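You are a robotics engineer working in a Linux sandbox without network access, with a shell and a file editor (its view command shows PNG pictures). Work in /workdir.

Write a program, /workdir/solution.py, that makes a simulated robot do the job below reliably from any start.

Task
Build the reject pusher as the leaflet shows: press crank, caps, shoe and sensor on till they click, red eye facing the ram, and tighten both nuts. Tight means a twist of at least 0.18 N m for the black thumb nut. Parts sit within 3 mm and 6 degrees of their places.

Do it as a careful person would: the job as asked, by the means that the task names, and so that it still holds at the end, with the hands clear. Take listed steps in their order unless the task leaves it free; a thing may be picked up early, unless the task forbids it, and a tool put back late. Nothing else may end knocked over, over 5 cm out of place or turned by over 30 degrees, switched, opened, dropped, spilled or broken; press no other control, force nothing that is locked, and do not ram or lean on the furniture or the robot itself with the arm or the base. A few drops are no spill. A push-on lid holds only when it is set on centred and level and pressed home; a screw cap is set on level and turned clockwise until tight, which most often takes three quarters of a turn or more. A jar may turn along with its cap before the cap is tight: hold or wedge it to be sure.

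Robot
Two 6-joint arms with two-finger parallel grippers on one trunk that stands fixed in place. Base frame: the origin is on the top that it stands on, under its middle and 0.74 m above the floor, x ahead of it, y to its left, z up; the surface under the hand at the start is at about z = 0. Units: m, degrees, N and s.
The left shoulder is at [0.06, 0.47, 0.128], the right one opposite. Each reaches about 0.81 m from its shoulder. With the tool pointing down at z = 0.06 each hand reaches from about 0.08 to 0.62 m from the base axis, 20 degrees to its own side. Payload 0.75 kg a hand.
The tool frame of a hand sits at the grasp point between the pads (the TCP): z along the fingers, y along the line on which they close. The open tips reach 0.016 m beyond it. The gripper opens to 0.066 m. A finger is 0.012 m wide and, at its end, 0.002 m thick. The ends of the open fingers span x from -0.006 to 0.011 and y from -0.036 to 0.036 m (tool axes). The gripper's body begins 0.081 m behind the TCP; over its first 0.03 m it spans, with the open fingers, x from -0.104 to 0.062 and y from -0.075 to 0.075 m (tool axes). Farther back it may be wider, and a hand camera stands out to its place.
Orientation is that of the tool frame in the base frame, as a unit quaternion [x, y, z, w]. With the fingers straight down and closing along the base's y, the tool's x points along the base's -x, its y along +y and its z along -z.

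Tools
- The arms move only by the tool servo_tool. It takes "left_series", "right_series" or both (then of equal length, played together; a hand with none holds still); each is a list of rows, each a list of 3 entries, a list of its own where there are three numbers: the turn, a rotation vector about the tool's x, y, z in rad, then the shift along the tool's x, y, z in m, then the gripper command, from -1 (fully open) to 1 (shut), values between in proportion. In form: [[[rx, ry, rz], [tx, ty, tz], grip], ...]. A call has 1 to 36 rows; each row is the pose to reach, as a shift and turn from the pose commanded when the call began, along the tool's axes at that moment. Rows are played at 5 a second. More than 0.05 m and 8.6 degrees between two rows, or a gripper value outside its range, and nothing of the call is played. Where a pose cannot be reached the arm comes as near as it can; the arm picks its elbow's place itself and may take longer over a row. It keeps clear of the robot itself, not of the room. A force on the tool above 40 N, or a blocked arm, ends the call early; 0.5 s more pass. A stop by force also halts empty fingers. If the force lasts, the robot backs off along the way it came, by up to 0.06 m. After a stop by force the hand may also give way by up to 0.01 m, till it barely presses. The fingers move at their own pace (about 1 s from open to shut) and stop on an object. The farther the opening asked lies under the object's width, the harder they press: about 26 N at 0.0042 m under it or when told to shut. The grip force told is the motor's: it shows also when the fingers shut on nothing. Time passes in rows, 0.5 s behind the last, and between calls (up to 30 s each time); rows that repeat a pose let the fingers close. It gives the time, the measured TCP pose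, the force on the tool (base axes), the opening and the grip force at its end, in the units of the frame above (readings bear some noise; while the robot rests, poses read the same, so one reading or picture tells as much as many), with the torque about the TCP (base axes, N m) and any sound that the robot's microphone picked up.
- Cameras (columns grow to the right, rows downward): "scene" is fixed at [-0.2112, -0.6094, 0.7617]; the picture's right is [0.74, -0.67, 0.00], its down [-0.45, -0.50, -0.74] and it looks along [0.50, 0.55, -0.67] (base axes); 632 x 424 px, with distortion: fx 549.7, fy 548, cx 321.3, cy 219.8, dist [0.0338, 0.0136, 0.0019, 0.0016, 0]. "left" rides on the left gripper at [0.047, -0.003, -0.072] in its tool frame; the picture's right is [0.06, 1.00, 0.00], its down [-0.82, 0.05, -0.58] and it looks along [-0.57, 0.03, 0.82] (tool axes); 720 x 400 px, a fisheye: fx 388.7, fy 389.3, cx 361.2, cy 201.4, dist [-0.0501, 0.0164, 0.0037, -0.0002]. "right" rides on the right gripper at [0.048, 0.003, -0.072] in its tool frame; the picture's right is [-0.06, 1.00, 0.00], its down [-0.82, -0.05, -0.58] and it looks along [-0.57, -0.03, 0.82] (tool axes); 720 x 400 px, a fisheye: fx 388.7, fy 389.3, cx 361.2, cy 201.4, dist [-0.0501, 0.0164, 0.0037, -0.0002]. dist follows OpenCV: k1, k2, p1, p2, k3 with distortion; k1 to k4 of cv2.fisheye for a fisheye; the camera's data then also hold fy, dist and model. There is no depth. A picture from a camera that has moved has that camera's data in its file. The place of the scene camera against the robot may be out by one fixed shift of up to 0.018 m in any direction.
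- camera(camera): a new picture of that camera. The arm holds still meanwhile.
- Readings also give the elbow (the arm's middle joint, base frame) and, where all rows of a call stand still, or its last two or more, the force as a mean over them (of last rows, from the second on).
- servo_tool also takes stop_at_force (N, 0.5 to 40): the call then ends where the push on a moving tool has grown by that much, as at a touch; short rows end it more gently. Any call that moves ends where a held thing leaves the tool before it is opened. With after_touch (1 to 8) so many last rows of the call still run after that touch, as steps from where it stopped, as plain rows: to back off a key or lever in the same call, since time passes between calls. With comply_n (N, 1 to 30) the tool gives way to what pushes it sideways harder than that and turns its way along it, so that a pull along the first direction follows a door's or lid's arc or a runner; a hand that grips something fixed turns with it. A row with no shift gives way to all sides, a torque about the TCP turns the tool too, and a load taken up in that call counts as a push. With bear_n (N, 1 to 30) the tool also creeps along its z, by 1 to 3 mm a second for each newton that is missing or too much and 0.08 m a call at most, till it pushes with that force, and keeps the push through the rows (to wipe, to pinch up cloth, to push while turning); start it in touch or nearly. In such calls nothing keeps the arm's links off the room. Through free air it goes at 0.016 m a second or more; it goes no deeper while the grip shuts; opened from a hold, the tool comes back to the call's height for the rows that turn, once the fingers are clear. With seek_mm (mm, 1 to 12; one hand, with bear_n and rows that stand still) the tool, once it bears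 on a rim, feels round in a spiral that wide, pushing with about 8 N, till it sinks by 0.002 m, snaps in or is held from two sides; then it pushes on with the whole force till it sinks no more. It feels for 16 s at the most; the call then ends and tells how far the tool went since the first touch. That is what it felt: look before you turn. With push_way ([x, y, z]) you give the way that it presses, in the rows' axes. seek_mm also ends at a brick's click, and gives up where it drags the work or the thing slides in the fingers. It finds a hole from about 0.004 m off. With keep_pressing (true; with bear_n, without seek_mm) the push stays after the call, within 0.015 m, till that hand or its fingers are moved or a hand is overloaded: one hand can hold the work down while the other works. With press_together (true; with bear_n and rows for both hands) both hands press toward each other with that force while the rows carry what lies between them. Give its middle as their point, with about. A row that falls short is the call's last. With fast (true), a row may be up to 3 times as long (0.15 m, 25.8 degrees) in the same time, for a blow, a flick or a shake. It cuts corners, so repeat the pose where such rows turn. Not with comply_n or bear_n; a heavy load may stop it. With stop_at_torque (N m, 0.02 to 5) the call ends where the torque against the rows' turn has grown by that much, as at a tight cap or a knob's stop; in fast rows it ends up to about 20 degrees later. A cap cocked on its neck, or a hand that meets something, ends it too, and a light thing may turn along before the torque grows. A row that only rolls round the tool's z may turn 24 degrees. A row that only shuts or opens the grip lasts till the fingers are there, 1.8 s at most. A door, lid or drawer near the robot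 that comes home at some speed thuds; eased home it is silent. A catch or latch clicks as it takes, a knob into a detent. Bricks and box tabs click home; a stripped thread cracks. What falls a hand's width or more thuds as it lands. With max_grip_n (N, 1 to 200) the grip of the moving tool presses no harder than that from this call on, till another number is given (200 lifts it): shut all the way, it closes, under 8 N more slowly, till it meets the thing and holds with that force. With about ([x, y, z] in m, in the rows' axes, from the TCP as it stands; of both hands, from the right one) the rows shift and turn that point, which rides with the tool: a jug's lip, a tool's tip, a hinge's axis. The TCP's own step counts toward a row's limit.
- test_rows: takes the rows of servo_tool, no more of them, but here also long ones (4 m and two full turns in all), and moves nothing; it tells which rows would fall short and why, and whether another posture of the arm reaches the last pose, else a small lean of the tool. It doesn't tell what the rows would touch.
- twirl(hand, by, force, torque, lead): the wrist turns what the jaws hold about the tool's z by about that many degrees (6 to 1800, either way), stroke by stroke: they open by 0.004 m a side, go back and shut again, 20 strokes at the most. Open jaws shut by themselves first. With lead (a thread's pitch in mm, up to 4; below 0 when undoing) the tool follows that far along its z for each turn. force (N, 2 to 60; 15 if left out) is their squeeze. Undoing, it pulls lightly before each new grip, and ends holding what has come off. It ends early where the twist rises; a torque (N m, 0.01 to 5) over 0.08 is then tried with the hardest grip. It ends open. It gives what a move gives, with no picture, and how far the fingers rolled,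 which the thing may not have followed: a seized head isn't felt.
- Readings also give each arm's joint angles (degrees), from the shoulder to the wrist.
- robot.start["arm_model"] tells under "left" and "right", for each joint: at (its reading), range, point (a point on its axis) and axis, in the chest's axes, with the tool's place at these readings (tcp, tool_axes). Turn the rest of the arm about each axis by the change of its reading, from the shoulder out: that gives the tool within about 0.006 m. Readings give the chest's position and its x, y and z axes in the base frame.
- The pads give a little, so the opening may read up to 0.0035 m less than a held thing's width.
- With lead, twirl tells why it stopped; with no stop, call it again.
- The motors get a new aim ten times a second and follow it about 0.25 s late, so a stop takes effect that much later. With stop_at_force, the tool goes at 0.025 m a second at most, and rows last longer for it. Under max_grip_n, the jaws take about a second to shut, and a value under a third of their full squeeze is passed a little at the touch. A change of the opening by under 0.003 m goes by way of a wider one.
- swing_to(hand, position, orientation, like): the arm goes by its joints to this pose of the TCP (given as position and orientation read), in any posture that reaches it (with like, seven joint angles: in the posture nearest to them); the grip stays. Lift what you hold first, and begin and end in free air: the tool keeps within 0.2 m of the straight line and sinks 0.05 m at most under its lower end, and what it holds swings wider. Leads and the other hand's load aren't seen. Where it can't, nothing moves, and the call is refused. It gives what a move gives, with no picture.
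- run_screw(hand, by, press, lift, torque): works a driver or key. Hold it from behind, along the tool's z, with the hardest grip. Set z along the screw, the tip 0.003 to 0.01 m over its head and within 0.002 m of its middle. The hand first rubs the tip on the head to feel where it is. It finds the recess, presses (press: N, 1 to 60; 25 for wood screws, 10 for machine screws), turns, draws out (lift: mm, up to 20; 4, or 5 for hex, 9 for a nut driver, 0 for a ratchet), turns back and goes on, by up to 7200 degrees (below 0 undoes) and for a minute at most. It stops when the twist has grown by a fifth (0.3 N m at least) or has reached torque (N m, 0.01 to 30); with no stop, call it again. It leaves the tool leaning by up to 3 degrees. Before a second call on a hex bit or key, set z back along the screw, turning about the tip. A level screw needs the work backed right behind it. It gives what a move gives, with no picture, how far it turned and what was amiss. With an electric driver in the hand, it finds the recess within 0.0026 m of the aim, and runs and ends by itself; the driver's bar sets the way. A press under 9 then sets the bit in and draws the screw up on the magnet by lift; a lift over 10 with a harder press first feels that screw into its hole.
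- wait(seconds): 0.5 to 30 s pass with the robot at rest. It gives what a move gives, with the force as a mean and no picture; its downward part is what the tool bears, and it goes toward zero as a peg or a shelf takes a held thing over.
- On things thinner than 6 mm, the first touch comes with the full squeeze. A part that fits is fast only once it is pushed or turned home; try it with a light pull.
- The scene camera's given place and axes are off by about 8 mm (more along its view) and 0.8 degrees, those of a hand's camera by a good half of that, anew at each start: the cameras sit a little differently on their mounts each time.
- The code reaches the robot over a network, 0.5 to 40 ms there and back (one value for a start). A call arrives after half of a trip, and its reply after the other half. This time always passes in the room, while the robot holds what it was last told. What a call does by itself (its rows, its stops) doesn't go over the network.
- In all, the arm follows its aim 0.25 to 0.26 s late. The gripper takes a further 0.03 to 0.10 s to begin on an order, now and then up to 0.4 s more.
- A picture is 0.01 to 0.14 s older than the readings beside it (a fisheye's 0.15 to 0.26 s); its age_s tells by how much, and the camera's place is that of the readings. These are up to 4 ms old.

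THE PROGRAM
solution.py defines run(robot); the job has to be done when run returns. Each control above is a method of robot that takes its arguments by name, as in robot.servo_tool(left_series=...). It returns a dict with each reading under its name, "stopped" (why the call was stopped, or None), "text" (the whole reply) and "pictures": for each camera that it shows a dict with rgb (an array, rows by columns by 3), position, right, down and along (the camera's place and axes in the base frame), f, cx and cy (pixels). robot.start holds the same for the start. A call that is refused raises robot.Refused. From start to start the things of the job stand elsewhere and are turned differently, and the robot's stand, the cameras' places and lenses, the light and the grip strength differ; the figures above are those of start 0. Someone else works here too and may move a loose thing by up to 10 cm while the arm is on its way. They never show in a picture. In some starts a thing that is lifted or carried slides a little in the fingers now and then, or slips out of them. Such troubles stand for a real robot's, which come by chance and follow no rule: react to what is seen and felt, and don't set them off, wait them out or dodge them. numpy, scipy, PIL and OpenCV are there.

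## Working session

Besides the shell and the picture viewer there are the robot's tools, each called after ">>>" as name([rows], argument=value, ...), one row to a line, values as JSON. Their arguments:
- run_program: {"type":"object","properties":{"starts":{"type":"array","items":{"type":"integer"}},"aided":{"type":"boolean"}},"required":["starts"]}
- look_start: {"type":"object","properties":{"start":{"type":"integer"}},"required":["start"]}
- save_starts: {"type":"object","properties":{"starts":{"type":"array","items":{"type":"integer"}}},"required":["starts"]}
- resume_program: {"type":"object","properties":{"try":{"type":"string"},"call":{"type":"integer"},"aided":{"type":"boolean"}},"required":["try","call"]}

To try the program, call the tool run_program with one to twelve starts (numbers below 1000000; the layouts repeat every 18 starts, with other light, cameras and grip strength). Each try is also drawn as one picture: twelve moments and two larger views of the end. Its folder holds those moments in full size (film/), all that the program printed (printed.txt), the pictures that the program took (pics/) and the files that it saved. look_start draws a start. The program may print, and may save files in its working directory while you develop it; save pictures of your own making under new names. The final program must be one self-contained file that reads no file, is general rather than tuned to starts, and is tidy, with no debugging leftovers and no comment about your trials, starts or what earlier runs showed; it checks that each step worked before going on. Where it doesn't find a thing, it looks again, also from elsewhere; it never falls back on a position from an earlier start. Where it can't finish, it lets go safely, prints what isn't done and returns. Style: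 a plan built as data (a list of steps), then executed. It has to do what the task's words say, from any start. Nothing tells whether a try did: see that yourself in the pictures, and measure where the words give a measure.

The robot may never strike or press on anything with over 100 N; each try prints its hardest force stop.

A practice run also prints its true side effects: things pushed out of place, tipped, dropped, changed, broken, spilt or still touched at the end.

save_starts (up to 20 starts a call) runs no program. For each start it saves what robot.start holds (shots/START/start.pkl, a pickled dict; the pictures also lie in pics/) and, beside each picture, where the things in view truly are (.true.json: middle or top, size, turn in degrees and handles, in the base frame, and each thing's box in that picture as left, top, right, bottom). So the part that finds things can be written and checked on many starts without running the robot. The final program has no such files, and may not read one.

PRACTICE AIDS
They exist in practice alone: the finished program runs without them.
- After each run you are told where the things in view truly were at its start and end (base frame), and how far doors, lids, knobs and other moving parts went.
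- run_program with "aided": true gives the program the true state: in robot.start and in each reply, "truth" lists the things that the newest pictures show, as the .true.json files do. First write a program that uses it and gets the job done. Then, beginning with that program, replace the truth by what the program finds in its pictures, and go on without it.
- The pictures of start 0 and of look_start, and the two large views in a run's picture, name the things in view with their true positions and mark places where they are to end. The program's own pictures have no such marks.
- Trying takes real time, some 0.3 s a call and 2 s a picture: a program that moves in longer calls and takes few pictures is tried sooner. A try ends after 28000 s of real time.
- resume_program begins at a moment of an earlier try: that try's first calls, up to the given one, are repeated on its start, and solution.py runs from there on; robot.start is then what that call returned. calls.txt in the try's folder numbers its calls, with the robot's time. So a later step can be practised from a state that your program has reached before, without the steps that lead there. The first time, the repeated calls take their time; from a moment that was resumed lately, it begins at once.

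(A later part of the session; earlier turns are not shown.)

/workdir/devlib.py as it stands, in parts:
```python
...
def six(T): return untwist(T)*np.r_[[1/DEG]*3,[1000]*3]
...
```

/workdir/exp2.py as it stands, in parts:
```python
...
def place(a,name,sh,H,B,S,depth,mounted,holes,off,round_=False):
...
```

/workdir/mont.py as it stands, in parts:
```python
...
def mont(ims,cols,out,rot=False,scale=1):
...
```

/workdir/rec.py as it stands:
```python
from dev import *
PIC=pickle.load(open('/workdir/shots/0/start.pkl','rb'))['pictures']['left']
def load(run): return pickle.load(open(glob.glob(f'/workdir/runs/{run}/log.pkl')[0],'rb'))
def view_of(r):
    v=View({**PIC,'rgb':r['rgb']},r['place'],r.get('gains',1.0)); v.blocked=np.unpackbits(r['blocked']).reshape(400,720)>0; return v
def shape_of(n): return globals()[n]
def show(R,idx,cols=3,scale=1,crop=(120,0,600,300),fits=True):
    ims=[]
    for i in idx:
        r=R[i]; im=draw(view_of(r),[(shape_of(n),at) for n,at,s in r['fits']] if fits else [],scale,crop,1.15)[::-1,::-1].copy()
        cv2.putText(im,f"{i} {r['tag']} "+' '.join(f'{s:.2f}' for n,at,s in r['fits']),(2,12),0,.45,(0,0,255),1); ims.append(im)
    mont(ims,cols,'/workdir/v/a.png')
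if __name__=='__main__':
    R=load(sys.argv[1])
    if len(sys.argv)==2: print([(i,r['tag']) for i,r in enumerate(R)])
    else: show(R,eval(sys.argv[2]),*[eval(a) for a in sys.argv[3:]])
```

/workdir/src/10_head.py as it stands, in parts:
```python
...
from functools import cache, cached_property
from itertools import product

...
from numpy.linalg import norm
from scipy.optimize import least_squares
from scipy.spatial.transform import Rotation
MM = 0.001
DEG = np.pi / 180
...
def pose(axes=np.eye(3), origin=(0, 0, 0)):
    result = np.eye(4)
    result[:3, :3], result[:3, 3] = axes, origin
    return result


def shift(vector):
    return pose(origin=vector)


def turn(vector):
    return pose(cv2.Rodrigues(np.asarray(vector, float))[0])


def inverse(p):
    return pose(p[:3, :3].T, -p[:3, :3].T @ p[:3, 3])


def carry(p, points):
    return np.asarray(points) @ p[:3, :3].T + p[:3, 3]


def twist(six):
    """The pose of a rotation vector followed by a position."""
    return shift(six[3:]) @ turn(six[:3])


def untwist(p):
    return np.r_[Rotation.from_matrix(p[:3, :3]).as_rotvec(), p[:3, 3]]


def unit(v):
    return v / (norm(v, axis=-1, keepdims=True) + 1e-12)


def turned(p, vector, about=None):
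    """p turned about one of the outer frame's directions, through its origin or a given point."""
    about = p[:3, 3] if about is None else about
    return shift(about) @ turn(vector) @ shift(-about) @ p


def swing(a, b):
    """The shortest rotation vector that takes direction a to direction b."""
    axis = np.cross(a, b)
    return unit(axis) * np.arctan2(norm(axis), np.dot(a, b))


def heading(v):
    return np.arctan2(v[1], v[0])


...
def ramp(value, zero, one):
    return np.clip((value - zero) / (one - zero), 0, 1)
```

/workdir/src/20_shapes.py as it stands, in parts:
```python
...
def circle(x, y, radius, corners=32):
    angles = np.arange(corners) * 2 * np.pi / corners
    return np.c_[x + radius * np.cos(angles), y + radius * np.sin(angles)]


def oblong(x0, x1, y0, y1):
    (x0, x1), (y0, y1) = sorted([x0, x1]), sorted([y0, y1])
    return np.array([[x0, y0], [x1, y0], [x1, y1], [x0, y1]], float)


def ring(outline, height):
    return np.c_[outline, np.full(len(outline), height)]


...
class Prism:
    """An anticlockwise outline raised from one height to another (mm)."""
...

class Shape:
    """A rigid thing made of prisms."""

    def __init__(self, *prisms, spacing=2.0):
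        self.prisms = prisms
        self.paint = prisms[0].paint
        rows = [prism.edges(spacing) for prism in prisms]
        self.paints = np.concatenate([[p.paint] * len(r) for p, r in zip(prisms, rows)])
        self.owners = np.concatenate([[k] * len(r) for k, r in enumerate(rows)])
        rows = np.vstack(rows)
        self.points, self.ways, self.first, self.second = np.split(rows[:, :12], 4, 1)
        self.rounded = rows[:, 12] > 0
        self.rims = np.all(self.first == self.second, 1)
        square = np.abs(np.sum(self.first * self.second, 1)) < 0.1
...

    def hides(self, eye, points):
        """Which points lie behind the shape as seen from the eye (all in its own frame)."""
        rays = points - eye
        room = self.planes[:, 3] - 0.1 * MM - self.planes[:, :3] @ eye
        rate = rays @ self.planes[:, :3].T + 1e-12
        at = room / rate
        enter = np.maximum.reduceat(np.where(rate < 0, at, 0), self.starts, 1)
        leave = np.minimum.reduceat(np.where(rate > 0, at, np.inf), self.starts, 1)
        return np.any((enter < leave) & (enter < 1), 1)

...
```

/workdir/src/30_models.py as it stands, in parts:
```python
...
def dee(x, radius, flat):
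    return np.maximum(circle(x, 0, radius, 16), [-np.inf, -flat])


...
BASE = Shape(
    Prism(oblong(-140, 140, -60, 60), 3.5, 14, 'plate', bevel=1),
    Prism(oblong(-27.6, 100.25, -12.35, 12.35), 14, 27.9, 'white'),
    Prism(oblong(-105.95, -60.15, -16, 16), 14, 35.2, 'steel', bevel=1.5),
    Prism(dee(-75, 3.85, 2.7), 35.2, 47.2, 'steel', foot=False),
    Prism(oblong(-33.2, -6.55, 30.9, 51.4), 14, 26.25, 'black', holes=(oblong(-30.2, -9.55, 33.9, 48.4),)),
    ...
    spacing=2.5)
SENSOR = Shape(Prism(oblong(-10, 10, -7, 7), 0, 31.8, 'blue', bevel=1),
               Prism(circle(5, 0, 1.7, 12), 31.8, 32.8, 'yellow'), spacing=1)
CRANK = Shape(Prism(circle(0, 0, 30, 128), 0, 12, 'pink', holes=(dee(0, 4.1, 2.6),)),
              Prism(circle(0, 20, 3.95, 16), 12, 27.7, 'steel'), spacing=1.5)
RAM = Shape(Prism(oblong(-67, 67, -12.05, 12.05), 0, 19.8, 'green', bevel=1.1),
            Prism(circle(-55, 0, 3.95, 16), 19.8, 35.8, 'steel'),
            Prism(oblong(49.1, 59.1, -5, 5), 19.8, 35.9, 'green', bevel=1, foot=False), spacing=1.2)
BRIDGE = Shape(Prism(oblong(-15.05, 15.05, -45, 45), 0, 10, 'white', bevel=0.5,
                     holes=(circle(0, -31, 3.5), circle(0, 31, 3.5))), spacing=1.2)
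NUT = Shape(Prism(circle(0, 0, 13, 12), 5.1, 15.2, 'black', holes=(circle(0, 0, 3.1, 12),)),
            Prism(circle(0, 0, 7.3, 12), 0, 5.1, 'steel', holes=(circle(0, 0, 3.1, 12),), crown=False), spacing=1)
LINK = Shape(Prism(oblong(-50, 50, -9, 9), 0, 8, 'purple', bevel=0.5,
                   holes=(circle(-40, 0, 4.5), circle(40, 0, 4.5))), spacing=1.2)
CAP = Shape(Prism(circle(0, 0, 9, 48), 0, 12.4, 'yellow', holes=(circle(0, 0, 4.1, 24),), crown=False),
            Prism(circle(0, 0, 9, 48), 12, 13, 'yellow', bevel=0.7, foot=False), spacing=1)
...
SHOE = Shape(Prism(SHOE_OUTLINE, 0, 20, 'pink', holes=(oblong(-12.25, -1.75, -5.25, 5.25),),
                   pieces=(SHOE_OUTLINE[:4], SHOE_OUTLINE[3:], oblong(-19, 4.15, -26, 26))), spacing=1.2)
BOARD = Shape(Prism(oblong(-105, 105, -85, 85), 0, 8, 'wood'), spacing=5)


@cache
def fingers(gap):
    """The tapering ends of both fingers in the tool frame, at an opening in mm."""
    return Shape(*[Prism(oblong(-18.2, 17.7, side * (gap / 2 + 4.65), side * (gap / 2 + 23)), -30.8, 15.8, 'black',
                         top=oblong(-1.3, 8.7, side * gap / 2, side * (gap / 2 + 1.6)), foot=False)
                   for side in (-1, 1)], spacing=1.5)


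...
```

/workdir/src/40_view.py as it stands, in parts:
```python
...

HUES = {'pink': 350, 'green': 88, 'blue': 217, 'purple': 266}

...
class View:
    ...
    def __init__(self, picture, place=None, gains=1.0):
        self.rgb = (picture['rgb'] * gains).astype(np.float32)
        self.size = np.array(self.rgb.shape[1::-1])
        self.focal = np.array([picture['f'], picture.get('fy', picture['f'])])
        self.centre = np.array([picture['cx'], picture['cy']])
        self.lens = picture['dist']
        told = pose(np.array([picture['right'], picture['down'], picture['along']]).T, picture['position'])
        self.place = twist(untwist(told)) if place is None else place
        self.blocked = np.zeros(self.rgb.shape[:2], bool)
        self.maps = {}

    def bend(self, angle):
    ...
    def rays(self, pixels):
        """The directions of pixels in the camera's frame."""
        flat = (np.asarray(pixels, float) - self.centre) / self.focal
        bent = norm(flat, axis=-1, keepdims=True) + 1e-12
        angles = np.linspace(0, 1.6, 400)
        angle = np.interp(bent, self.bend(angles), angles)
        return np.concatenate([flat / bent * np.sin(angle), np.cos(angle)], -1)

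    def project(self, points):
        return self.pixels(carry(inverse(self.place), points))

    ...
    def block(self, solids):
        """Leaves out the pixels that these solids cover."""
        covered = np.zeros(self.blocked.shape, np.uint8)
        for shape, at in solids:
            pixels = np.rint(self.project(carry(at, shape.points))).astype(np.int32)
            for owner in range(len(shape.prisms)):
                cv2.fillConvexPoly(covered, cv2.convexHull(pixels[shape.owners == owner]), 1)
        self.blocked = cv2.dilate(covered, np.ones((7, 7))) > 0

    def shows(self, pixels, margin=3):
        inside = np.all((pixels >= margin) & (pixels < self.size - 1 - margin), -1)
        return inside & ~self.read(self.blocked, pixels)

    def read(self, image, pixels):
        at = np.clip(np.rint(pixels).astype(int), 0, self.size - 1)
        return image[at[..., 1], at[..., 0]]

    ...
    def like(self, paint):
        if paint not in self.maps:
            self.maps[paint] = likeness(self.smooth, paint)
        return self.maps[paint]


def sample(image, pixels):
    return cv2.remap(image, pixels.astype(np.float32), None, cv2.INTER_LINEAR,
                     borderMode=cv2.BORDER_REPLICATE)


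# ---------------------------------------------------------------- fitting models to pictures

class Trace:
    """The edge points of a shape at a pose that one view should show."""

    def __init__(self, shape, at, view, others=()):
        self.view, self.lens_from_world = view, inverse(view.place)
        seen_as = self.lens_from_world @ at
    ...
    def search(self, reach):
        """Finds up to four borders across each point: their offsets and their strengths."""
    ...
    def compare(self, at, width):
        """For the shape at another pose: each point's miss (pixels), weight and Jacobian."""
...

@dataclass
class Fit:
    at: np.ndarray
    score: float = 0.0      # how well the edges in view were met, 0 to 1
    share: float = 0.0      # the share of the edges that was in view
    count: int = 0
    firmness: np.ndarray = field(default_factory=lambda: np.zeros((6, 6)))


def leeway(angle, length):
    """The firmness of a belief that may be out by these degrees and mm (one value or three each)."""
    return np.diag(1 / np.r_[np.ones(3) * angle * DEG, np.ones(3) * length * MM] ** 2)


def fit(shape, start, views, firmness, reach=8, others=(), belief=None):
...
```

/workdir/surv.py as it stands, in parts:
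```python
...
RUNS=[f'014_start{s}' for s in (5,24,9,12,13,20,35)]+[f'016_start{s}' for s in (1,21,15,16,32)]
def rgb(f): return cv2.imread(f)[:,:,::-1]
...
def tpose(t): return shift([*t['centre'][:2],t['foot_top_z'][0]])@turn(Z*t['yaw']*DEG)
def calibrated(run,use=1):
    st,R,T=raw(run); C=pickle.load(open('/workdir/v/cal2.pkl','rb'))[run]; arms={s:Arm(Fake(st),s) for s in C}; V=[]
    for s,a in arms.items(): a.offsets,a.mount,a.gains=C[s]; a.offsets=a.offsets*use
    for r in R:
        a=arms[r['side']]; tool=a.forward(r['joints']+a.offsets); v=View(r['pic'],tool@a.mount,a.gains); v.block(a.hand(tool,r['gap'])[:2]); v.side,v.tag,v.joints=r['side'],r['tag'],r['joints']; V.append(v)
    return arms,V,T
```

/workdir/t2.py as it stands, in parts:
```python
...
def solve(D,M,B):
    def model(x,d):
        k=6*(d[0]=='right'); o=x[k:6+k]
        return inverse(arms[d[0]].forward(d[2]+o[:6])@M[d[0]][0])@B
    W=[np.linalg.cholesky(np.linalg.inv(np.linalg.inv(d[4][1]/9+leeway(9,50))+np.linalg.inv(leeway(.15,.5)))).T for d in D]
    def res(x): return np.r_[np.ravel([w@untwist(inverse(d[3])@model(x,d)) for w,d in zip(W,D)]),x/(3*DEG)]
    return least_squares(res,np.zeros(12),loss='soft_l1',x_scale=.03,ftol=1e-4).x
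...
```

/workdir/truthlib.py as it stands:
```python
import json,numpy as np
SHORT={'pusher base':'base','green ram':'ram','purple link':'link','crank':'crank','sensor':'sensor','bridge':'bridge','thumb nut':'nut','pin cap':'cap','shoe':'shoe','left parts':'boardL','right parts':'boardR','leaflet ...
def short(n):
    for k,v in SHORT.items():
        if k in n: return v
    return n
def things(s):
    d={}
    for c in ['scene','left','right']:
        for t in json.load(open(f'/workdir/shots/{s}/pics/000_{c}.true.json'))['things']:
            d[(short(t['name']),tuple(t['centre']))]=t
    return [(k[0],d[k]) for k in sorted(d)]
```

View /workdir/v/a.png

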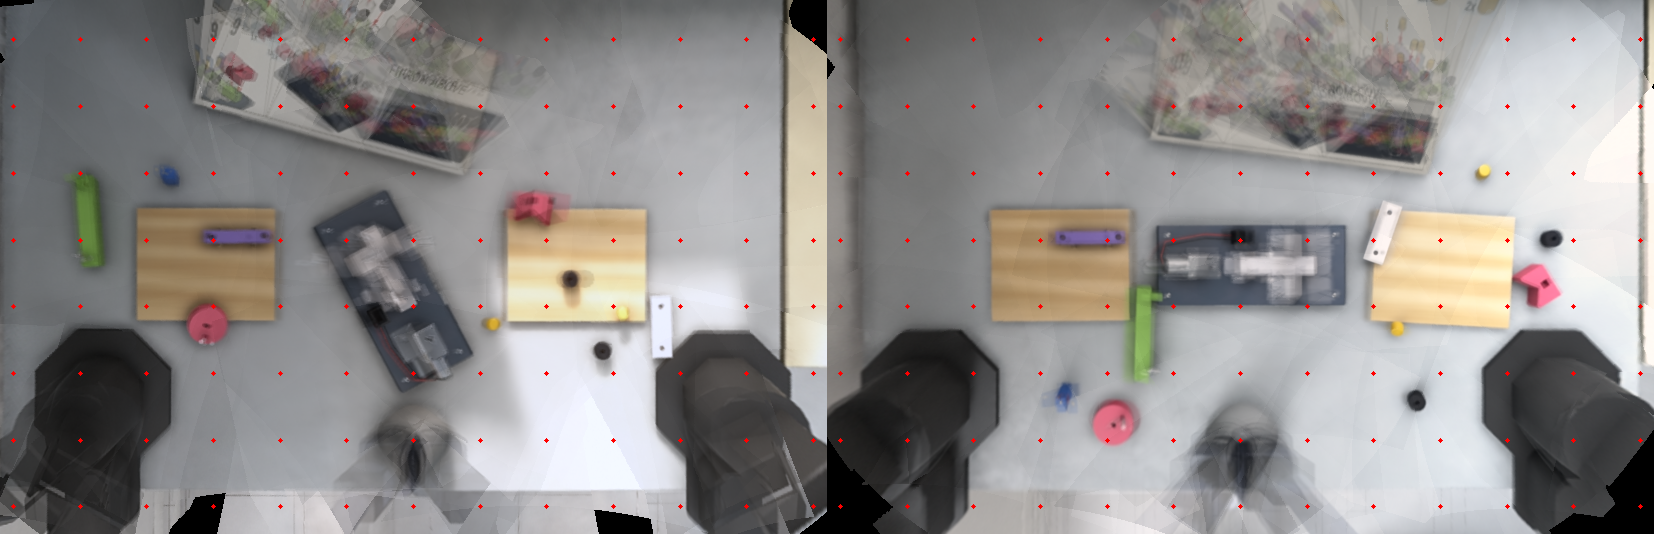

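```bash
cd /workdir; python - <<'E'
s=open('src/30_models.py').read()
s=s.replace("""BOARD = Shape(Prism(oblong(-105, 105, -85, 85), 0, 8, 'wood'), spacing=5)
""","""BOARD = Shape(Prism(oblong(-105, 105, -85, 85), 0, 8, 'wood', foot=False), spacing=5)
MOTOR = Shape(Prism(oblong(-138, -105, -12.5, 12.5), 14, 38, 'steel'), spacing=4)
LEAFLET = Shape(Prism(oblong(0, 193, -215, 215), 0, 268, 'white', top=oblong(136, 145, -215, 215)), spacing=10)
MAST = Shape(Prism(circle(0, 0, 52, 16), 0, 45, 'steel'), Prism(circle(0, 0, 42, 16), 45, 110, 'black'),
             Prism(circle(0, 0, 25, 16), 110, 400, 'blue'), spacing=15)
ARM_FOOT = Shape(Prism(circle(0, 0, 105, 16), 0, 20, 'black'), Prism(circle(0, 0, 76, 16), 20, 160, 'black'),
                 spacing=15)
""")
open('src/30_models.py','w').write(s)
s=open('src/40_view.py').read()
s=s.replace("'purple': 266}","'purple': 266, 'wood': 38}")
s=s.replace("""        covered = np.zeros(self.blocked.shape, np.uint8)
        for shape, at in solids:
            pixels = np.rint(self.project(carry(at, shape.points))).astype(np.int32)
            for owner in range(len(shape.prisms)):
                cv2.fillConvexPoly(covered, cv2.convexHull(pixels[shape.owners == owner]), 1)
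        self.blocked = cv2.dilate(covered, np.ones((7, 7))) > 0
""","""        coarse = np.dstack(np.meshgrid(*[np.arange(1.5, size, 4) for size in self.size]))
        ends = carry(self.place, self.rays(coarse.reshape(-1, 2)))
        covered = np.any([shape.hides(carry(inverse(at), self.place[:3, 3]), carry(inverse(at), ends))
                          for shape, at in solids], 0)
        covered = cv2.resize(covered.reshape(coarse.shape[:2]).astype(np.float32), self.size)
        self.blocked |= cv2.dilate(covered, np.ones((7, 7))) > 0.4
""")
open('src/40_view.py','w').write(s)
s=open('src/10_head.py').read()
s=s.replace("from itertools import product","from itertools import combinations, product")
open('src/10_head.py','w').write(s)
E
cat > src/45_find.py <<'E'
# ---------------------------------------------------------------- finding things on the table

TABLE = np.array([[-0.07, -0.56], [0.62, 0.58]])


def spots(shape, views, count, slop=3 * MM, area=TABLE):
    """The upright poses at which the views together show the shape's upper outline best."""
    prism = shape.prisms[0]
    cell = max(2.5 * MM, slop / 3)
    grid = np.dstack(np.meshgrid(*[np.arange(*span, cell) for span in area.T], indexing='ij'))
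    grid = np.dstack([grid, np.full(grid.shape[:2], min(prism.high + 2, 22) * MM)]).astype(np.float32)
    ways = circle(0, 0, 1, 12).astype(np.float32)
    met, seen = np.zeros((*grid.shape[:2], len(ways)), np.float32), np.full(grid.shape[:2], 0.5, np.float32)
    spread = cv2.getStructuringElement(cv2.MORPH_ELLIPSE, (2 * round(slop / cell) + 1,) * 2)
    for view in views:
        pixels = view.project(grid)
        shown = view.shows(pixels) * ramp(norm(grid - view.place[:3, 3], axis=2), 0.7, 0.45).astype(np.float32)
        slope = np.dstack(np.gradient(sample(view.like(prism.paint), pixels)))
        slope /= norm(slope, axis=2, keepdims=True) + 0.1
        met += cv2.dilate(np.maximum(-slope @ ways.T - 0.15, 0) * shown[..., None], spread)
        seen += shown
    met = cv2.GaussianBlur(met / seen[..., None], (0, 0), slop / cell / 2)
    met -= 0.5 * met.mean(2, keepdims=True)
    rim = np.flatnonzero((shape.owners == 0) & (np.abs(shape.ways[:, 2]) < 0.5) & ~shape.rims)
    rim = rim[::len(rim) // 48 + 1]
    pad = int(shape.radius / cell) + 2
    rows, columns = seen.shape
    met = np.pad(met.transpose(2, 0, 1), ((0, 0), (pad, pad), (pad, pad)))
    yaws = np.linspace(0, 2 * np.pi, int(np.clip(shape.radius / MM * 1.2, 16, 90)), endpoint=False)
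    scores = np.zeros((len(yaws), rows, columns), np.float32)
    for score, yaw in zip(scores, yaws):
        cells = np.rint(carry(turn(Z * yaw), shape.points[rim])[:, :2] / cell).astype(int) + pad
        for (row, column), way in zip(cells, (carry(turn(Z * yaw), shape.first[rim])[:, :2] @ ways.T).argmax(1)):
            score += met[way, row:row + rows, column:column + columns]
    best, found = scores.max(0), []
    for _ in range(count):
        peak = np.unravel_index(best.argmax(), best.shape)
        found.append(shift(grid[peak] * [1, 1, 0]) @ turn(Z * yaws[scores[:, *peak].argmax()]))
        spots.last = spots.last + [best[peak] / len(rim)] if len(found) > 1 else [best[peak] / len(rim)]  # DEV
        best[norm(grid - grid[peak], axis=2) < shape.radius + 4 * MM] = -np.inf
    return found


def crossings(first, second, pixels, other_pixels):
    """Where the rays of matched pixels of two views meet, for those that do."""
    a, b = first.rays(pixels) @ first.place[:3, :3].T, second.rays(other_pixels) @ second.place[:3, :3].T
    apart, across = second.place[:3, 3] - first.place[:3, 3], np.cross(a, b)
    depth = np.sum(np.cross(apart, b) * across, 1) / (np.sum(across ** 2, 1) + 1e-12)
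    meet = (np.abs(unit(across) @ apart) < 2 * MM) & (norm(across, axis=1) > 0.12)
    return (first.place[:3, 3] + a * depth[:, None])[meet]


def find_leaflet(views):
    """The pose of the leaning leaflet, from points of its print that several views share."""
    sift, features, points = cv2.SIFT_create(contrastThreshold=0.02), [], [np.zeros((0, 3))]
    for view in views:
        if view.place[0, 2] > 0:
            grey = np.clip(view.rgb.mean(2), 0, 255).astype(np.uint8)
            keys, looks = sift.detectAndCompute(grey, (~view.blocked).astype(np.uint8))
            if len(keys) > 10:
                features.append((view, np.array([key.pt for key in keys]), looks))
    for (first, pixels, looks), (second, other_pixels, other_looks) in combinations(features, 2):
        pairs = np.array([(a.queryIdx, a.trainIdx) for a, b in cv2.BFMatcher().knnMatch(looks, other_looks, k=2)
                          if a.distance < 0.75 * b.distance], int).reshape(-1, 2)
        points.append(crossings(first, second, pixels[pairs[:, 0]], other_pixels[pairs[:, 1]]))
    points = np.vstack(points)
    points = points[(points[:, 2] > 0.02) & (points[:, 0] > 0.3) & (norm(points, axis=1) < 0.8)]
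    high = points[:, 2] > 0.07
    if high.sum() < 20:
        return None
    faces = []
    for yaw in np.arange(-45, 46) * DEG:
        ahead, aside, height = carry(turn(-Z * yaw), points).T
        foot = ahead - height * np.tan(27 * DEG)
        middle = np.median(foot[high])
        faces.append((aside[np.abs(foot - middle) < 4 * MM], middle, yaw))
    aside, ahead, yaw = max(faces, key=lambda face: len(face[0]))
    find_leaflet.last = len(aside), np.ptp(np.percentile(aside, [0.3, 99.7]))  # DEV
    return turn(Z * yaw) @ shift([ahead, np.percentile(aside, [0.3, 99.7]).mean(), 0])


E
cat > t.py <<'E'
from surv import *
SH=dict(sensor=SENSOR,crank=CRANK,ram=RAM,bridge=BRIDGE,nut=NUT,link=LINK,cap=CAP,shoe=SHOE,board=BOARD)
def rank(S,t,tol):
    d=[norm(s[:2,3]-t['centre'][:2]) for s in S]; k=int(np.argmin(d)); return k if d[k]<tol else 9
for run in RUNS[int(sys.argv[1])::2]:
    t0=time.time(); arms,V,T=calibrated(run,0); V=[v for v in V if v.tag=='survey']; t1=time.time()
    S=spots(BASE,V,2,15*MM); B=tpose(dict(T)['base']); line=f"{run[9:]} base {six(inverse(B)@S[0])[2:5].round(0)} {np.array(spots.last)}"
    arms,V,T=calibrated(run); t2=time.time()
    L=find_leaflet(V); t=dict(T)['leaflet']; LT=tpose(t)@turn(Z*90*DEG)@shift([-.0965,0,0]); line+=f" leaflet {six(inverse(LT)@L)[2:5].round(0)} {find_leaflet.last[0]} {find_leaflet.last[1]:.3f}"; t3=time.time()
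    V=[v for v in V if v.tag=='survey']
    for v in V: v.block([(LEAFLET,L),(MAST,pose())]+[(ARM_FOOT,shift([.06,.47*s,0])) for s in (-1,1)])
    t4=time.time(); line+='\n   '
    for n,sh in SH.items():
        S=spots(sh,V,5); K=[rank(S,t,.02) for m,t in T if m.startswith(n)]; sc=spots.last
        line+=f" {n}{K} "+'/'.join(f'{sc[k]*100:.0f}' for k in K if k<9)+f"({max(s for k,s in enumerate(sc) if k not in K)*100:.0f})"
    print(line,np.diff([t0,t1,t2,t3,t4,time.time()]).round(1),flush=True)
E
export OMP_NUM_THREADS=1 OPENBLAS_NUM_THREADS=1; python t.py 0 & python t.py 1; wait
```

```text
24 base [179. -32.  -4.] [0.47 0.36] leaflet [-0. -1.  4.] 286 0.399
    sensor[0] 37(25) crank[0] 52(34) ram[0] 49(18) bridge[0] 51(51) nut[1, 0] 48/59(45) link[0] 45(19) cap[0, 1] 56/53(24) shoe[0] 43(28) board[1, 0] 43/45(10) [1.1 1.4 2.  0.4 6.1]
5 base [  2.  22. -19.] [0.47 0.37] leaflet [-3.  5.  9.] 426 0.397
    sensor[0] 36(20) crank[0] 48(33) ram[0] 52(20) bridge[1] 53(54) nut[1, 0] 52/53(47) link[0] 47(20) cap[1, 0] 53/67(23) shoe[0] 49(30) board[1, 0] 44/46(10) [1.2 1.3 2.4 0.6 6.8]
12 base [-176.   -4.    1.] [0.46 0.37] leaflet [ -2.   4. -46.] 187 0.310
    sensor[0] 37(17) crank[0] 54(34) ram[0] 38(13) bridge[0] 46(43) nut[1, 0] 55/60(45) link[0] 45(19) cap[0, 1] 50/38(22) shoe[0] 40(29) board[0, 1] 42/36(10) [1.1 1.2 2.  0.4 5.3]
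9 base [10. 23. 10.] [0.41 0.38] leaflet [ 1.  2. 14.] 386 0.381
    sensor[0] 33(18) crank[0] 49(37) ram[0] 47(18) bridge[0] 50(39) nut[0, 1] 56/55(46) link[0] 43(19) cap[0, 1] 55/54(26) shoe[0] 40(30) board[1, 0] 40/40(10) [0.8 1.  2.  0.4 5.1]
20 base [3. 0. 5.] [0.51 0.36] leaflet [1. 4. 1.] 291 0.403
    sensor[0] 43(25) crank[0] 50(32) ram[0] 44(16) bridge[0] 47(41) nut[0, 2] 53/48(48) link[0] 40(17) cap[0, 1] 49/49(23) shoe[0] 50(28) board[0, 1] 44/43(9) [0.7 0.8 1.8 0.5 5.3]
13 base [  2.  -3. -12.] [0.45 0.38] leaflet [0. 1. 1.] 651 0.402
    sensor[0] 33(26) crank[0] 48(34) ram[0] 46(17) bridge[1] 42(48) nut[1, 0] 54/55(44) link[0] 48(19) cap[0, 1] 54/50(31) shoe[0] 37(26) board[0, 1] 47/43(11) [0.7 0.9 1.9 0.4 5.3]
35 base [-2.  7. -2.] [0.49 0.37] leaflet [-2.  4.  6.] 545 0.392
    sensor[0] 37(24) crank[0] 50(33) ram[0] 32(13) bridge[1] 56(62) nut[1, 0] 53/58(45) link[0] 47(21) cap[0, 1] 52/47(23) shoe[0] 41(32) board[1, 0] 45/47(10) [0.8 1.2 1.6 0.5 6.2]
1 base [ 3. 12.  8.] [0.51 0.38] leaflet [-0.  4.  3.] 925 0.400
    sensor[0] 38(24) crank[0] 50(30) ram[0] 40(17) bridge[0] 53(51) nut[0, 1] 57/55(46) link[0] 44(18) cap[1, 0] 49/51(47) shoe[0] 38(26) board[0, 1] 42/40(10) [0.8 1.  2.5 0.5 7.4]
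15 base [-178.   -1.   17.] [0.46 0.37] leaflet [-0.  4. -0.] 1051 0.400
    sensor[0] 33(22) crank[0] 45(36) ram[0] 41(15) bridge[0] 47(46) nut[1, 0] 53/58(46) link[0] 45(19) cap[1, 0] 50/50(26) shoe[0] 32(25) board[0, 1] 45/36(10) [1.2 1.6 3.6 0.5 6. ]
21 base [178.  -1.   7.] [0.48 0.38] leaflet [-1.  5.  3.] 707 0.396
    sensor[0] 39(24) crank[0] 54(31) ram[0] 40(16) bridge[2] 53(69) nut[3, 1] 51/53(57) link[0] 45(19) cap[1, 0] 44/45(27) shoe[0] 41(30) board[0, 1] 44/43(9) [1.1 1.4 4.5 0.6 7.2]
16 base [  1.  18. -18.] [0.46 0.38] leaflet [1. 3. 3.] 836 0.402
    sensor[0] 32(22) crank[0] 49(38) ram[0] 38(15) bridge[2] 52(67) nut[0, 1] 55/50(48) link[0] 44(19) cap[0, 1] 51/49(23) shoe[0] 39(30) board[0, 1] 45/39(11) [0.8 1.1 2.6 0.6 6. ]
32 base [174. -30.  22.] [0.48 0.4 ] leaflet [0. 2. 1.] 442 0.397
    sensor[0] 40(23) crank[0] 50(36) ram[0] 34(13) bridge[0] 44(41) nut[1, 0] 47/57(46) link[0] 43(19) cap[0, 1] 48/44(26) shoe[0] 32(29) board[0, 1] 44/38(10) [0.8 1.  3.7 0.6 6.2]
```

```bash
cd /workdir; cat > t.py <<'E'
from rec import *
ims=[]
for run in ('010_start2','010_start11'):
    R=load(run)
    for r in R:
        B=[at for n,at,s in r['fits'] if n=='BASE']
        if not B or r['tag'] in('cal','SENSOR hover'): continue
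        at=B[0]@shift([-.0199,.04115,.0193]); v=view_of(r); eye=carry(inverse(at),v.place[:3,3])-[0,0,.02]
        if unit(eye)[1]<-.3 and v.shows(v.project(carry(at,[0,-.007,.022]))):
            gx,gz=np.meshgrid(np.arange(-15,15,.125),np.arange(37,5,-.125)); P=np.dstack([gx,gx*0-7,gz])*MM
            im=sample(v.rgb,v.project(carry(at,P))).clip(0,170)[:,:,::-1]*1.5; im[::40,::4]=255; ims.append(im.astype(np.uint8))
print(len(ims)); mont(ims[::max(1,len(ims)//5)][:5],5,'v/a.png')
E
python t.py
```

```text
6
```

View /workdir/v/a.png

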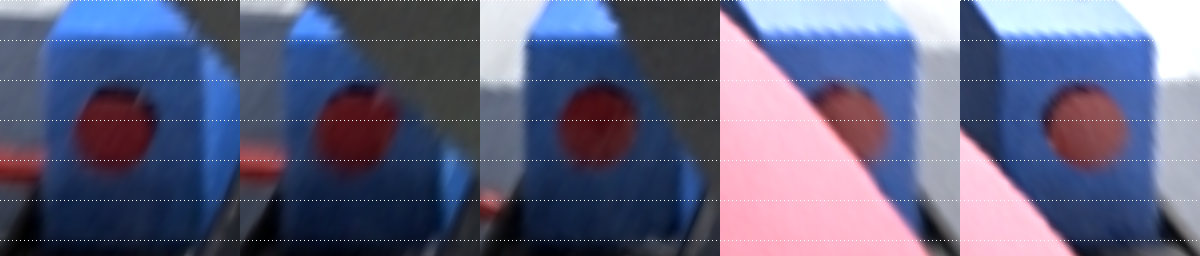

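```bash
cd /workdir; python - <<'E'
import re
def sub(f,a,b):
    s=open(f).read(); assert a in s,(f,a[:50]); open(f,'w').write(s.replace(a,b))
sub('src/10_head.py',"from scipy.optimize","from scipy.linalg import block_diag\nfrom scipy.optimize")
sub('src/10_head.py','''def heading(v):''','''def between(a, b):
    """The angle between two directions."""
    return norm(swing(a, b)) if np.dot(unit(a), unit(b)) > -0.999 else np.pi


def heading(v):''')
sub('src/20_shapes.py','''class Shape:
    """A rigid thing made of prisms."""

    def __init__(self, *prisms, spacing=2.0):
        self.prisms = prisms
''','''@dataclass
class Mark:
    """A round patch unlike the face around it, which tells how a part lies (mm)."""
    centre: tuple
    normal: np.ndarray
    radii: tuple  # of a circle on the patch and of one around it


class Shape:
    """A rigid thing made of prisms. Its rests are the directions in it that may point up."""

    def __init__(self, *prisms, spacing=2.0, marks=(), rests=(Z,)):
        self.prisms, self.marks, self.rests = prisms, marks, rests
''')
sub('src/20_shapes.py','''    def hides(self, eye, points):''','''    def laid(self, up, yaw, foot):
        """Its pose with that direction up and its middle over a point at the height of its foot."""
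        at = turn(Z * yaw) @ turn(swing(up + 1e-9 * X, Z))
        return shift(foot - np.r_[carry(at, self.middle)[:2], carry(at, self.points)[:, 2].min()]) @ at

    def hides(self, eye, points):''')
s=open('src/30_models.py').read()
a=s.index('SENSOR = Shape('); b=s.index('BOARD = Shape(')
s=s[:a]+'''ANY_TILT = [X * np.sin(tilt) + Z * np.cos(tilt) for tilt in np.linspace(0, np.pi, 7)]
SENSOR = Shape(Prism(oblong(-10, 10, -7, 7), 0, 31.8, 'blue', bevel=1),
               spacing=1, rests=(Z, X, -X, Y, -Y, -Z),
               marks=(Mark((5, 0, 32.6), Z, (0.7, 3.6)), Mark((0, -7.5, 22), -Y, (2, 7))))
CRANK = Shape(Prism(circle(0, 0, 30, 128), 0, 12, 'pink', holes=(dee(0, 4.1, 2.6),)),
              Prism(circle(0, 20, 3.95, 16), 12, 27.7, 'steel'),
              spacing=1.5, rests=(Z, -Y, unit(0.3 * Y - Z)), marks=(Mark((0, 20, 13), Z, (2, 8)),))
RAM = Shape(Prism(oblong(-67, 67, -12.05, 12.05), 0, 19.8, 'green', bevel=1.1),
            Prism(circle(-55, 0, 3.95, 16), 19.8, 35.8, 'steel'),
            Prism(oblong(49.1, 59.1, -5, 5), 19.8, 35.9, 'green', bevel=1, foot=False),
            spacing=1.2, rests=(Z, Y, -Y), marks=(Mark((-55, 0, 21), Z, (2, 8)),))
BRIDGE = Shape(Prism(oblong(-15.05, 15.05, -45, 45), 0, 10, 'white', bevel=0.5,
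                     holes=(circle(0, -31, 3.5), circle(0, 31, 3.5))),
               spacing=1.2, rests=(Z, X), marks=(Mark((0, -31, 10), Z, (1.5, 7)), Mark((0, 31, 10), Z, (1.5, 7))))
NUT = Shape(Prism(circle(0, 0, 13, 12), 5.1, 15.2, 'black', holes=(circle(0, 0, 3.1, 12),)),
            Prism(circle(0, 0, 7.3, 12), 0, 5.1, 'steel', holes=(circle(0, 0, 3.1, 12),), crown=False),
            spacing=1, rests=ANY_TILT, marks=(Mark((0, 0, 0), -Z, (5.2, 10)),))
LINK = Shape(Prism(oblong(-50, 50, -9, 9), 0, 8, 'purple', bevel=0.5,
                   holes=(circle(-40, 0, 4.5), circle(40, 0, 4.5))),
             spacing=1.2, rests=(Z, Y))
CAP = Shape(Prism(circle(0, 0, 9, 48), 0, 12.4, 'yellow', holes=(circle(0, 0, 4.1, 24),), crown=False),
            Prism(circle(0, 0, 9, 48), 12, 13, 'yellow', bevel=0.7, foot=False),
            spacing=1, rests=ANY_TILT, marks=(Mark((0, 0, 0), -Z, (2, 6.5)),))
SHOE_OUTLINE = np.array([(-19, -26), (19, -26), (19, -21), (4.15, 0), (19, 21), (19, 26), (-19, 26)])
SHOE = Shape(Prism(SHOE_OUTLINE, 0, 20, 'pink', holes=(oblong(-12.25, -1.75, -5.25, 5.25),),
                   pieces=(SHOE_OUTLINE[:4], SHOE_OUTLINE[3:], oblong(-19, 4.15, -26, 26))),
             spacing=1.2, rests=(Z, X, -X, Y))
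'''+s[b:]
s=s.replace("LEAFLET = Shape(Prism(oblong(0, 193, -215, 215), 0, 268, 'white', top=oblong(136, 145, -215, 215)), spacing=10)\n","")
s=s.replace('''@cache
def fingers''','''def leaflet(width):
    sides = -width / 2, width / 2
    return Shape(Prism(oblong(-8, 193, *sides), 0, 270, 'white', top=oblong(129, 145, *sides)), spacing=10)


@cache
def fingers''')
open('src/30_models.py','w').write(s)

s=open('src/40_view.py').read()
s=s[:s.index('def leeway')]+'''def leeway(angle, length, at=pose()):
    """The firmness of a belief in a pose that may be out by these degrees and mm.

    Each is one value, or three along the outer frame's axes.
    """
    axes = block_diag(at[:3, :3], at[:3, :3])
    return axes.T / np.r_[np.ones(3) * angle * DEG, np.ones(3) * length * MM] ** 2 @ axes


def fit(shape, start, views, firmness, reach=8, others=(), belief=None):
    """The pose near start at which the shape's edges meet those of the views best.

    All views but the last may be shifted a little, as the arm's readings are not exact.
    """
    at, belief = start, start if belief is None else belief
    nudges = np.zeros((len(views), 3))
    holds = np.repeat([1 / (0.4 * MM) ** 2] * (len(views) - 1) + [1 / (0.001 * MM) ** 2], 3)
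    for span in [reach] + [r for r in (12, 6) if r < reach * 0.8] + [3]:
        traces = [Trace(shape, at @ shift(nudge), view, others).search(span) for view, nudge in zip(views, nudges)]
        count = sum(len(trace.points) for trace in traces)
        if count < 8:
            return Fit(start)
        for width in np.geomspace(span * 0.7, max(1.2, span * 0.2), 4):
            miss, weight, rate = zip(*[t.compare(at @ shift(nudge), width) for t, nudge in zip(traces, nudges)])
            miss, weight = np.concatenate(miss), np.concatenate(weight)
            rate = np.c_[np.vstack(rate), block_diag(*[rows[:, 3:] for rows in rate])]
            pulled = rate.T * weight / max(1, width * 0.6) ** 2
            step = np.linalg.solve(
                pulled @ rate + block_diag(firmness, np.diag(holds)),
                pulled @ miss + np.r_[firmness @ untwist(inverse(at) @ belief), -holds * nudges.ravel()])
            at, nudges = at @ twist(step[:6]), nudges + step[6:].reshape(-1, 3)
    worth = np.concatenate([np.where(trace.outline | trace.rims, 1, 0.4) for trace in traces])
    return Fit(at, float(np.minimum(weight, worth).sum() / worth.sum()),
               count / sum(trace.whole for trace in traces), count, (pulled @ rate)[:6, :6])


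def slide(shape, guess, view, span, others=()):
    """Slides the outline of a guessed pose over the picture. Gives how well it sits at best, and where."""
    trace = Trace(shape, guess, view, others)
    usable = np.flatnonzero(trace.outline & (trace.paints != 'steel'))
    usable = usable[::len(usable) // 120 + 1]
    if len(usable) < 6:
        return 0.0, guess
    steps = np.arange(-span, span + 1, 2 if span < 20 else 3)
    moves = np.dstack(np.meshgrid(steps, steps)).reshape(-1, 2)
    total = np.zeros(len(moves))
    for paint in set(trace.paints[usable]):
        rows = usable[trace.paints[usable] == paint]
        met = sample(view.slope(paint), trace.pixels[rows] + moves[:, None])
        total += np.sum(np.maximum(-np.einsum('mpk,pk->mp', met, trace.out[rows]), 0) ** 2, 1)
    middle, eye = trace.pixels[usable].mean(0), view.place[:3, 3]
    rays = view.rays([middle, middle + moves[total.argmax()]]) @ view.place[:3, :3].T
    distance = np.median(norm(carry(guess, trace.points) - eye, axis=1))
    return (total.max() / (len(usable) + 20),
            shift((rays[1] - rays[0]) * distance / 2) @ turned(guess, swing(*rays) / 2, eye))


def hunt(shape, guesses, view, span, firmness, others=(), belief=None):
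    """The best fit that begins within span pixels of one of the guessed poses."""
    found = sorted((slide(shape, guess, view, span, others) for guess in guesses), key=lambda item: -item[0])
    return max((fit(shape, at, [view], firmness, 8, others, belief) for _, at in found[:3]),
               key=lambda result: result.score)


def refit(shape, at, view, firmness, span, others=()):
    """Mends a trusted pose, unless the picture shows plainly that the thing has moved."""
    near = fit(shape, at, [view], firmness, 8, others)
    guesses = [turned(at, Z * angle * DEG) for angle in (0, -8, 8)]
    moved = hunt(shape, guesses, view, span, leeway(3, 3), others)
    return moved if moved.score > near.score + 0.08 else near


def marked(shape, at, views):
    """How surely the shape's marks show where this pose puts them, 0 to 1; a half if none is in view."""
    total, weight = 0.15, 0.3
    for view, mark in product(views, shape.marks):
        face = at @ shift(np.array(mark.centre) * MM) @ turn(swing(Z, mark.normal))
        facing = unit(view.place[:3, 3] - face[:3, 3]) @ at[:3, :3] @ mark.normal
        pixels = view.project(carry(face, [ring(circle(0, 0, radius * MM, 12), 0) for radius in mark.radii]))
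        if facing > 0.3 and view.shows(pixels).all():
            inner, outer = np.log(np.median(view.read(view.smooth, pixels), 1) + 10)
            total, weight = total + facing * ramp(norm(inner - outer), 0.2, 0.5), weight + facing
    return total / weight


'''
s=s.replace('''        return self.maps[paint]


def sample(image, pixels):
''','''        return self.maps[paint]

    def slope(self, paint):
        """The way in which the likeness to a paint rises; plain borders all count alike."""
        if paint not in self.slopes:
            slope = np.dstack(np.gradient(cv2.GaussianBlur(self.like(paint), (0, 0), 1.0))[::-1])
            slope *= ~self.blocked[..., None] / (norm(slope, axis=2, keepdims=True) + 0.12)
            self.slopes[paint] = np.pad(cv2.GaussianBlur(slope, (0, 0), 1.2)[1:-1, 1:-1], ((1, 1), (1, 1), (0, 0)))
        return self.slopes[paint]


def sample(image, pixels):
    if not len(pixels):
        return np.zeros(pixels.shape[:2] + image.shape[2:], np.float32)
''').replace("        self.maps = {}\n","        self.maps, self.slopes = {}, {}\n")
open('src/40_view.py','w').write(s)

sub('src/45_find.py','''    find_leaflet.last = len(aside), np.ptp(np.percentile(aside, [0.3, 99.7]))  # DEV
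    return turn(Z * yaw) @ shift([ahead, np.percentile(aside, [0.3, 99.7]).mean(), 0])
''','''    right, left = np.sort(aside)[[1, -2]]
    unseen = max(0.4 - (left - right), 0)
    return leaflet(436 + unseen / MM), turn(Z * yaw) @ shift([ahead, (left + right) / 2, 0])


def triangulate(shape, guess, views, span, others):
    """Shifts a guessed pose to where its outline sits best in all views. Gives how well, and the pose."""
    middle = carry(guess, shape.middle)
    scores, poses = zip(*[slide(shape, guess, view, span, others) for view in views])
    moves = np.array([carry(at, shape.middle) - middle for at in poses])
    rays = unit(middle + moves - [view.place[:3, 3] for view in views])
    across = np.eye(3) - rays[:, :, None] * rays[:, None]
    move = np.linalg.solve(np.einsum('v,vij->ij', scores, across) + 0.002 * np.eye(3),
                           np.einsum('v,vij,vj->i', scores, across, moves))
    misses = norm(np.einsum('vij,vj->vi', across, moves - move), axis=1)
    return np.mean(scores / (1 + (misses / (6 * MM)) ** 2)), shift(move) @ guess


def level(at, about):
    """The pose with its most upright axis set truly upright."""
    axis = at[:3, np.abs(at[2, :3]).argmax()]
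    return turned(at, swing(axis * np.sign(axis[2]), Z), about)


def identify(shape, foot, views, span, others=(), yaw=0.0):
    """How the shape lies near a point, as the three nearest views of that point show it."""
    views = [view for view in views if view.shows(view.project(foot + ring(circle(0, 0, 0.01, 4), 0.01))).all()]
    views = sorted(views, key=lambda view: -norm(view.place[:3, 3] - foot))[-3:]
    if not views:
        return Fit(shift(foot))

    def rated(result):
        result.score *= 0.7 + 0.6 * marked(shape, result.at, views)
        return result

    found = []
    for up in shape.rests:
        tries = [triangulate(shape, shape.laid(up, yaw + angle, foot), views, span, others)
                 for angle in np.arange(0, 360, 15 if shape.radius < 0.045 else 10) * DEG]
        found += sorted((rated(Fit(at, score)) for score, at in tries), key=lambda result: -result.score)[:3]
    found = sorted(found, key=lambda result: -result.score)[:8]
    best = max((rated(fit(shape, guess.at, views, leeway(8, 8), 8, others)) for guess in found),
               key=lambda result: result.score)
    flat = level(best.at, carry(best.at, shape.middle))
    flat = rated(fit(shape, flat, views, leeway([0.02, 0.02, 8], 8, flat), 6, others))
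    return flat if flat.score > best.score - 0.02 else best
''')
sub('src/45_find.py','"""The pose of the leaning leaflet, from','"""The leaning leaflet as a solid, from')
E
cat > t.py <<'E'
from surv import *
SH=dict(sensor=SENSOR,crank=CRANK,ram=RAM,bridge=BRIDGE,nut=NUT,link=LINK,cap=CAP,shoe=SHOE,board=BOARD)
for run in RUNS[int(sys.argv[1])::2]:
    arms,V,T=calibrated(run); L=find_leaflet(V); B=tpose(dict(T)['base'])
    V=[v for v in V if v.tag=='survey']
    for v in V: v.block([L,(MAST,pose())]+[(ARM_FOOT,shift([.06,.47*s,0])) for s in (-1,1)])
    t4=time.time(); line=run[9:]
    for n,sh in SH.items():
        TT=[t for m,t in T if m.startswith(n)]; bad=0; line+=' | '+n
        for s in spots(sh,V,len(TT)+2):
            f=identify(sh,s[:3,3]+Z*.004,V,12,yaw=heading(s[:3,0])); c=carry(f.at,sh.middle)
            t=min(TT,key=lambda t:norm(c-t['centre'])); d=norm(c-t['centre'])
            if d<.02: line+=f" {f.score*100:.0f} d{d*1000:.0f}"+(f" T{t['tilt']}/{between(f.at[:3,2],Z)/DEG:.0f}" if t['tilt'] or f.at[2,2]<.999 else '')
            else: bad=max(bad,f.score)
        line+=f' ({bad*100:.0f})'
    print(line,round(time.time()-t4),flush=True)
E
export OMP_NUM_THREADS=1 OPENBLAS_NUM_THREADS=1; python t.py 0 & python t.py 1; wait
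```

```text
24 | sensor 65 d6 T90/90 51 d6 T90/170 (13) | crank (82) | ram 55 d7 T7/7 (31) | bridge 94 d1 T0/6 (22) | nut 74 d6 T0/5 64 d4 T0/128 (46) | link 78 d5 (34) | cap 72 d3 76 d2 T0/14 (5) | shoe 80 d2 (25) | board 72 d1 71 d8 (13) 23
5 | sensor 110 d2 (32) | crank 89 d3 (28) | ram 55 d4 T6/6 (28) | bridge 103 d7 T0/3 (9) | nut 65 d4 T0/46 85 d3 (41) | link 72 d3 (28) | cap 0 d4 T86/0 77 d8 T0/16 (11) | shoe 86 d3 (25) | board 76 d4 73 d3 (13) 25
12 | sensor 76 d4 (19) | crank 73 d3 T14/13 (23) | ram 81 d5 (26) | bridge 81 d3 (29) | nut 80 d3 77 d2 (51) | link 80 d2 T0/6 (30) | cap 85 d3 T0/3 34 d6 (1) | shoe 77 d1 (29) | board 69 d6 52 d2 (10) 22
9 | sensor 71 d5 (19) | crank 70 d3 (25) | ram 73 d5 T4/3 (32) | bridge 100 d4 T8/10 (27) | nut 61 d7 T0/127 71 d7 T0/130 (45) | link 73 d3 (35) | cap 64 d4 T98/90 68 d5 (2) | shoe 82 d3 T8/8 31 d19 T8/88 (24) | board 74 d3 68 d5 (10) 21
20 | sensor 107 d2 (36) | crank 91 d9 (28) | ram 63 d5 (37) | bridge 91 d7 T0/11 (13) | nut 82 d7 77 d4 (39) | link 72 d2 (30) | cap 67 d13 79 d2 (4) | shoe 79 d4 (28) | board 69 d6 87 d2 (19) 22
13 | sensor 102 d4 (24) | crank 79 d7 (23) | ram 58 d4 T5/3 (32) | bridge 100 d6 T0/6 (15) | nut 80 d7 56 d18 T0/119 (44) | link 75 d4 (35) | cap 77 d6 81 d2 (1) | shoe 83 d2 (26) | board 66 d5 81 d3 (15) 21
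35 | sensor 97 d4 (13) | crank 72 d19 T0/180 (25) | ram 79 d4 (20) | bridge 74 d1 (5) | nut 72 d5 71 d3 T0/126 (38) | link 71 d2 (28) | cap 58 d3 81 d1 (6) | shoe 84 d2 (24) | board 82 d1 81 d5 (14) 22
1 | sensor 87 d2 86 d8 (16) | crank 72 d4 T0/4 (22) | ram 54 d4 T5/4 (28) | bridge 71 d3 (13) | nut 82 d3 T90/90 76 d5 (41) | link 75 d2 (36) | cap 73 d8 T0/5 73 d1 T0/16 (59) | shoe 84 d3 24 d17 T0/99 (16) | board 71 d5 74 d2 (19) 25
21 | sensor 81 d2 (24) | crank 78 d19 T0/180 (22) | ram 59 d2 T5/4 (31) | bridge 90 d4 T0/12 (7) | nut 58 d8 T48/134 65 d5 T0/124 (44) | link 81 d2 T0/8 (28) | cap 64 d5 80 d14 (8) | shoe 76 d1 (21) | board 66 d5 72 d1 (19) 26
15 | sensor 90 d2 72 d2 T0/180 (7) | crank 85 d1 (28) | ram 76 d3 T77/76 (32) | bridge 102 d4 (5) | nut 67 d7 T0/128 67 d5 T0/123 (42) | link 71 d3 (30) | cap 85 d2 79 d3 T33/37 (4) | shoe 84 d4 (22) | board 76 d5 68 d1 (16) 29
16 | sensor 85 d8 (17) | crank 95 d6 (22) | ram 79 d2 (31) | bridge 43 d7 T26/0 (8) | nut 73 d3 T0/90 64 d5 T0/98 (39) | link 76 d6 (31) | cap 77 d1 81 d5 (1) | shoe 83 d2 T13/13 (19) | board 77 d8 67 d1 (15) 34
32 | sensor 97 d6 T0/4 76 d6 T0/176 (30) | crank 81 d12 T0/180 (29) | ram 78 d6 (38) | bridge 79 d5 T0/11 (14) | nut 71 d6 84 d11 (45) | link 80 d3 T0/7 (33) | cap 61 d8 70 d4 T0/27 (9) | shoe 90 d4 (21) | board 82 d5 74 d1 (20) 34
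```

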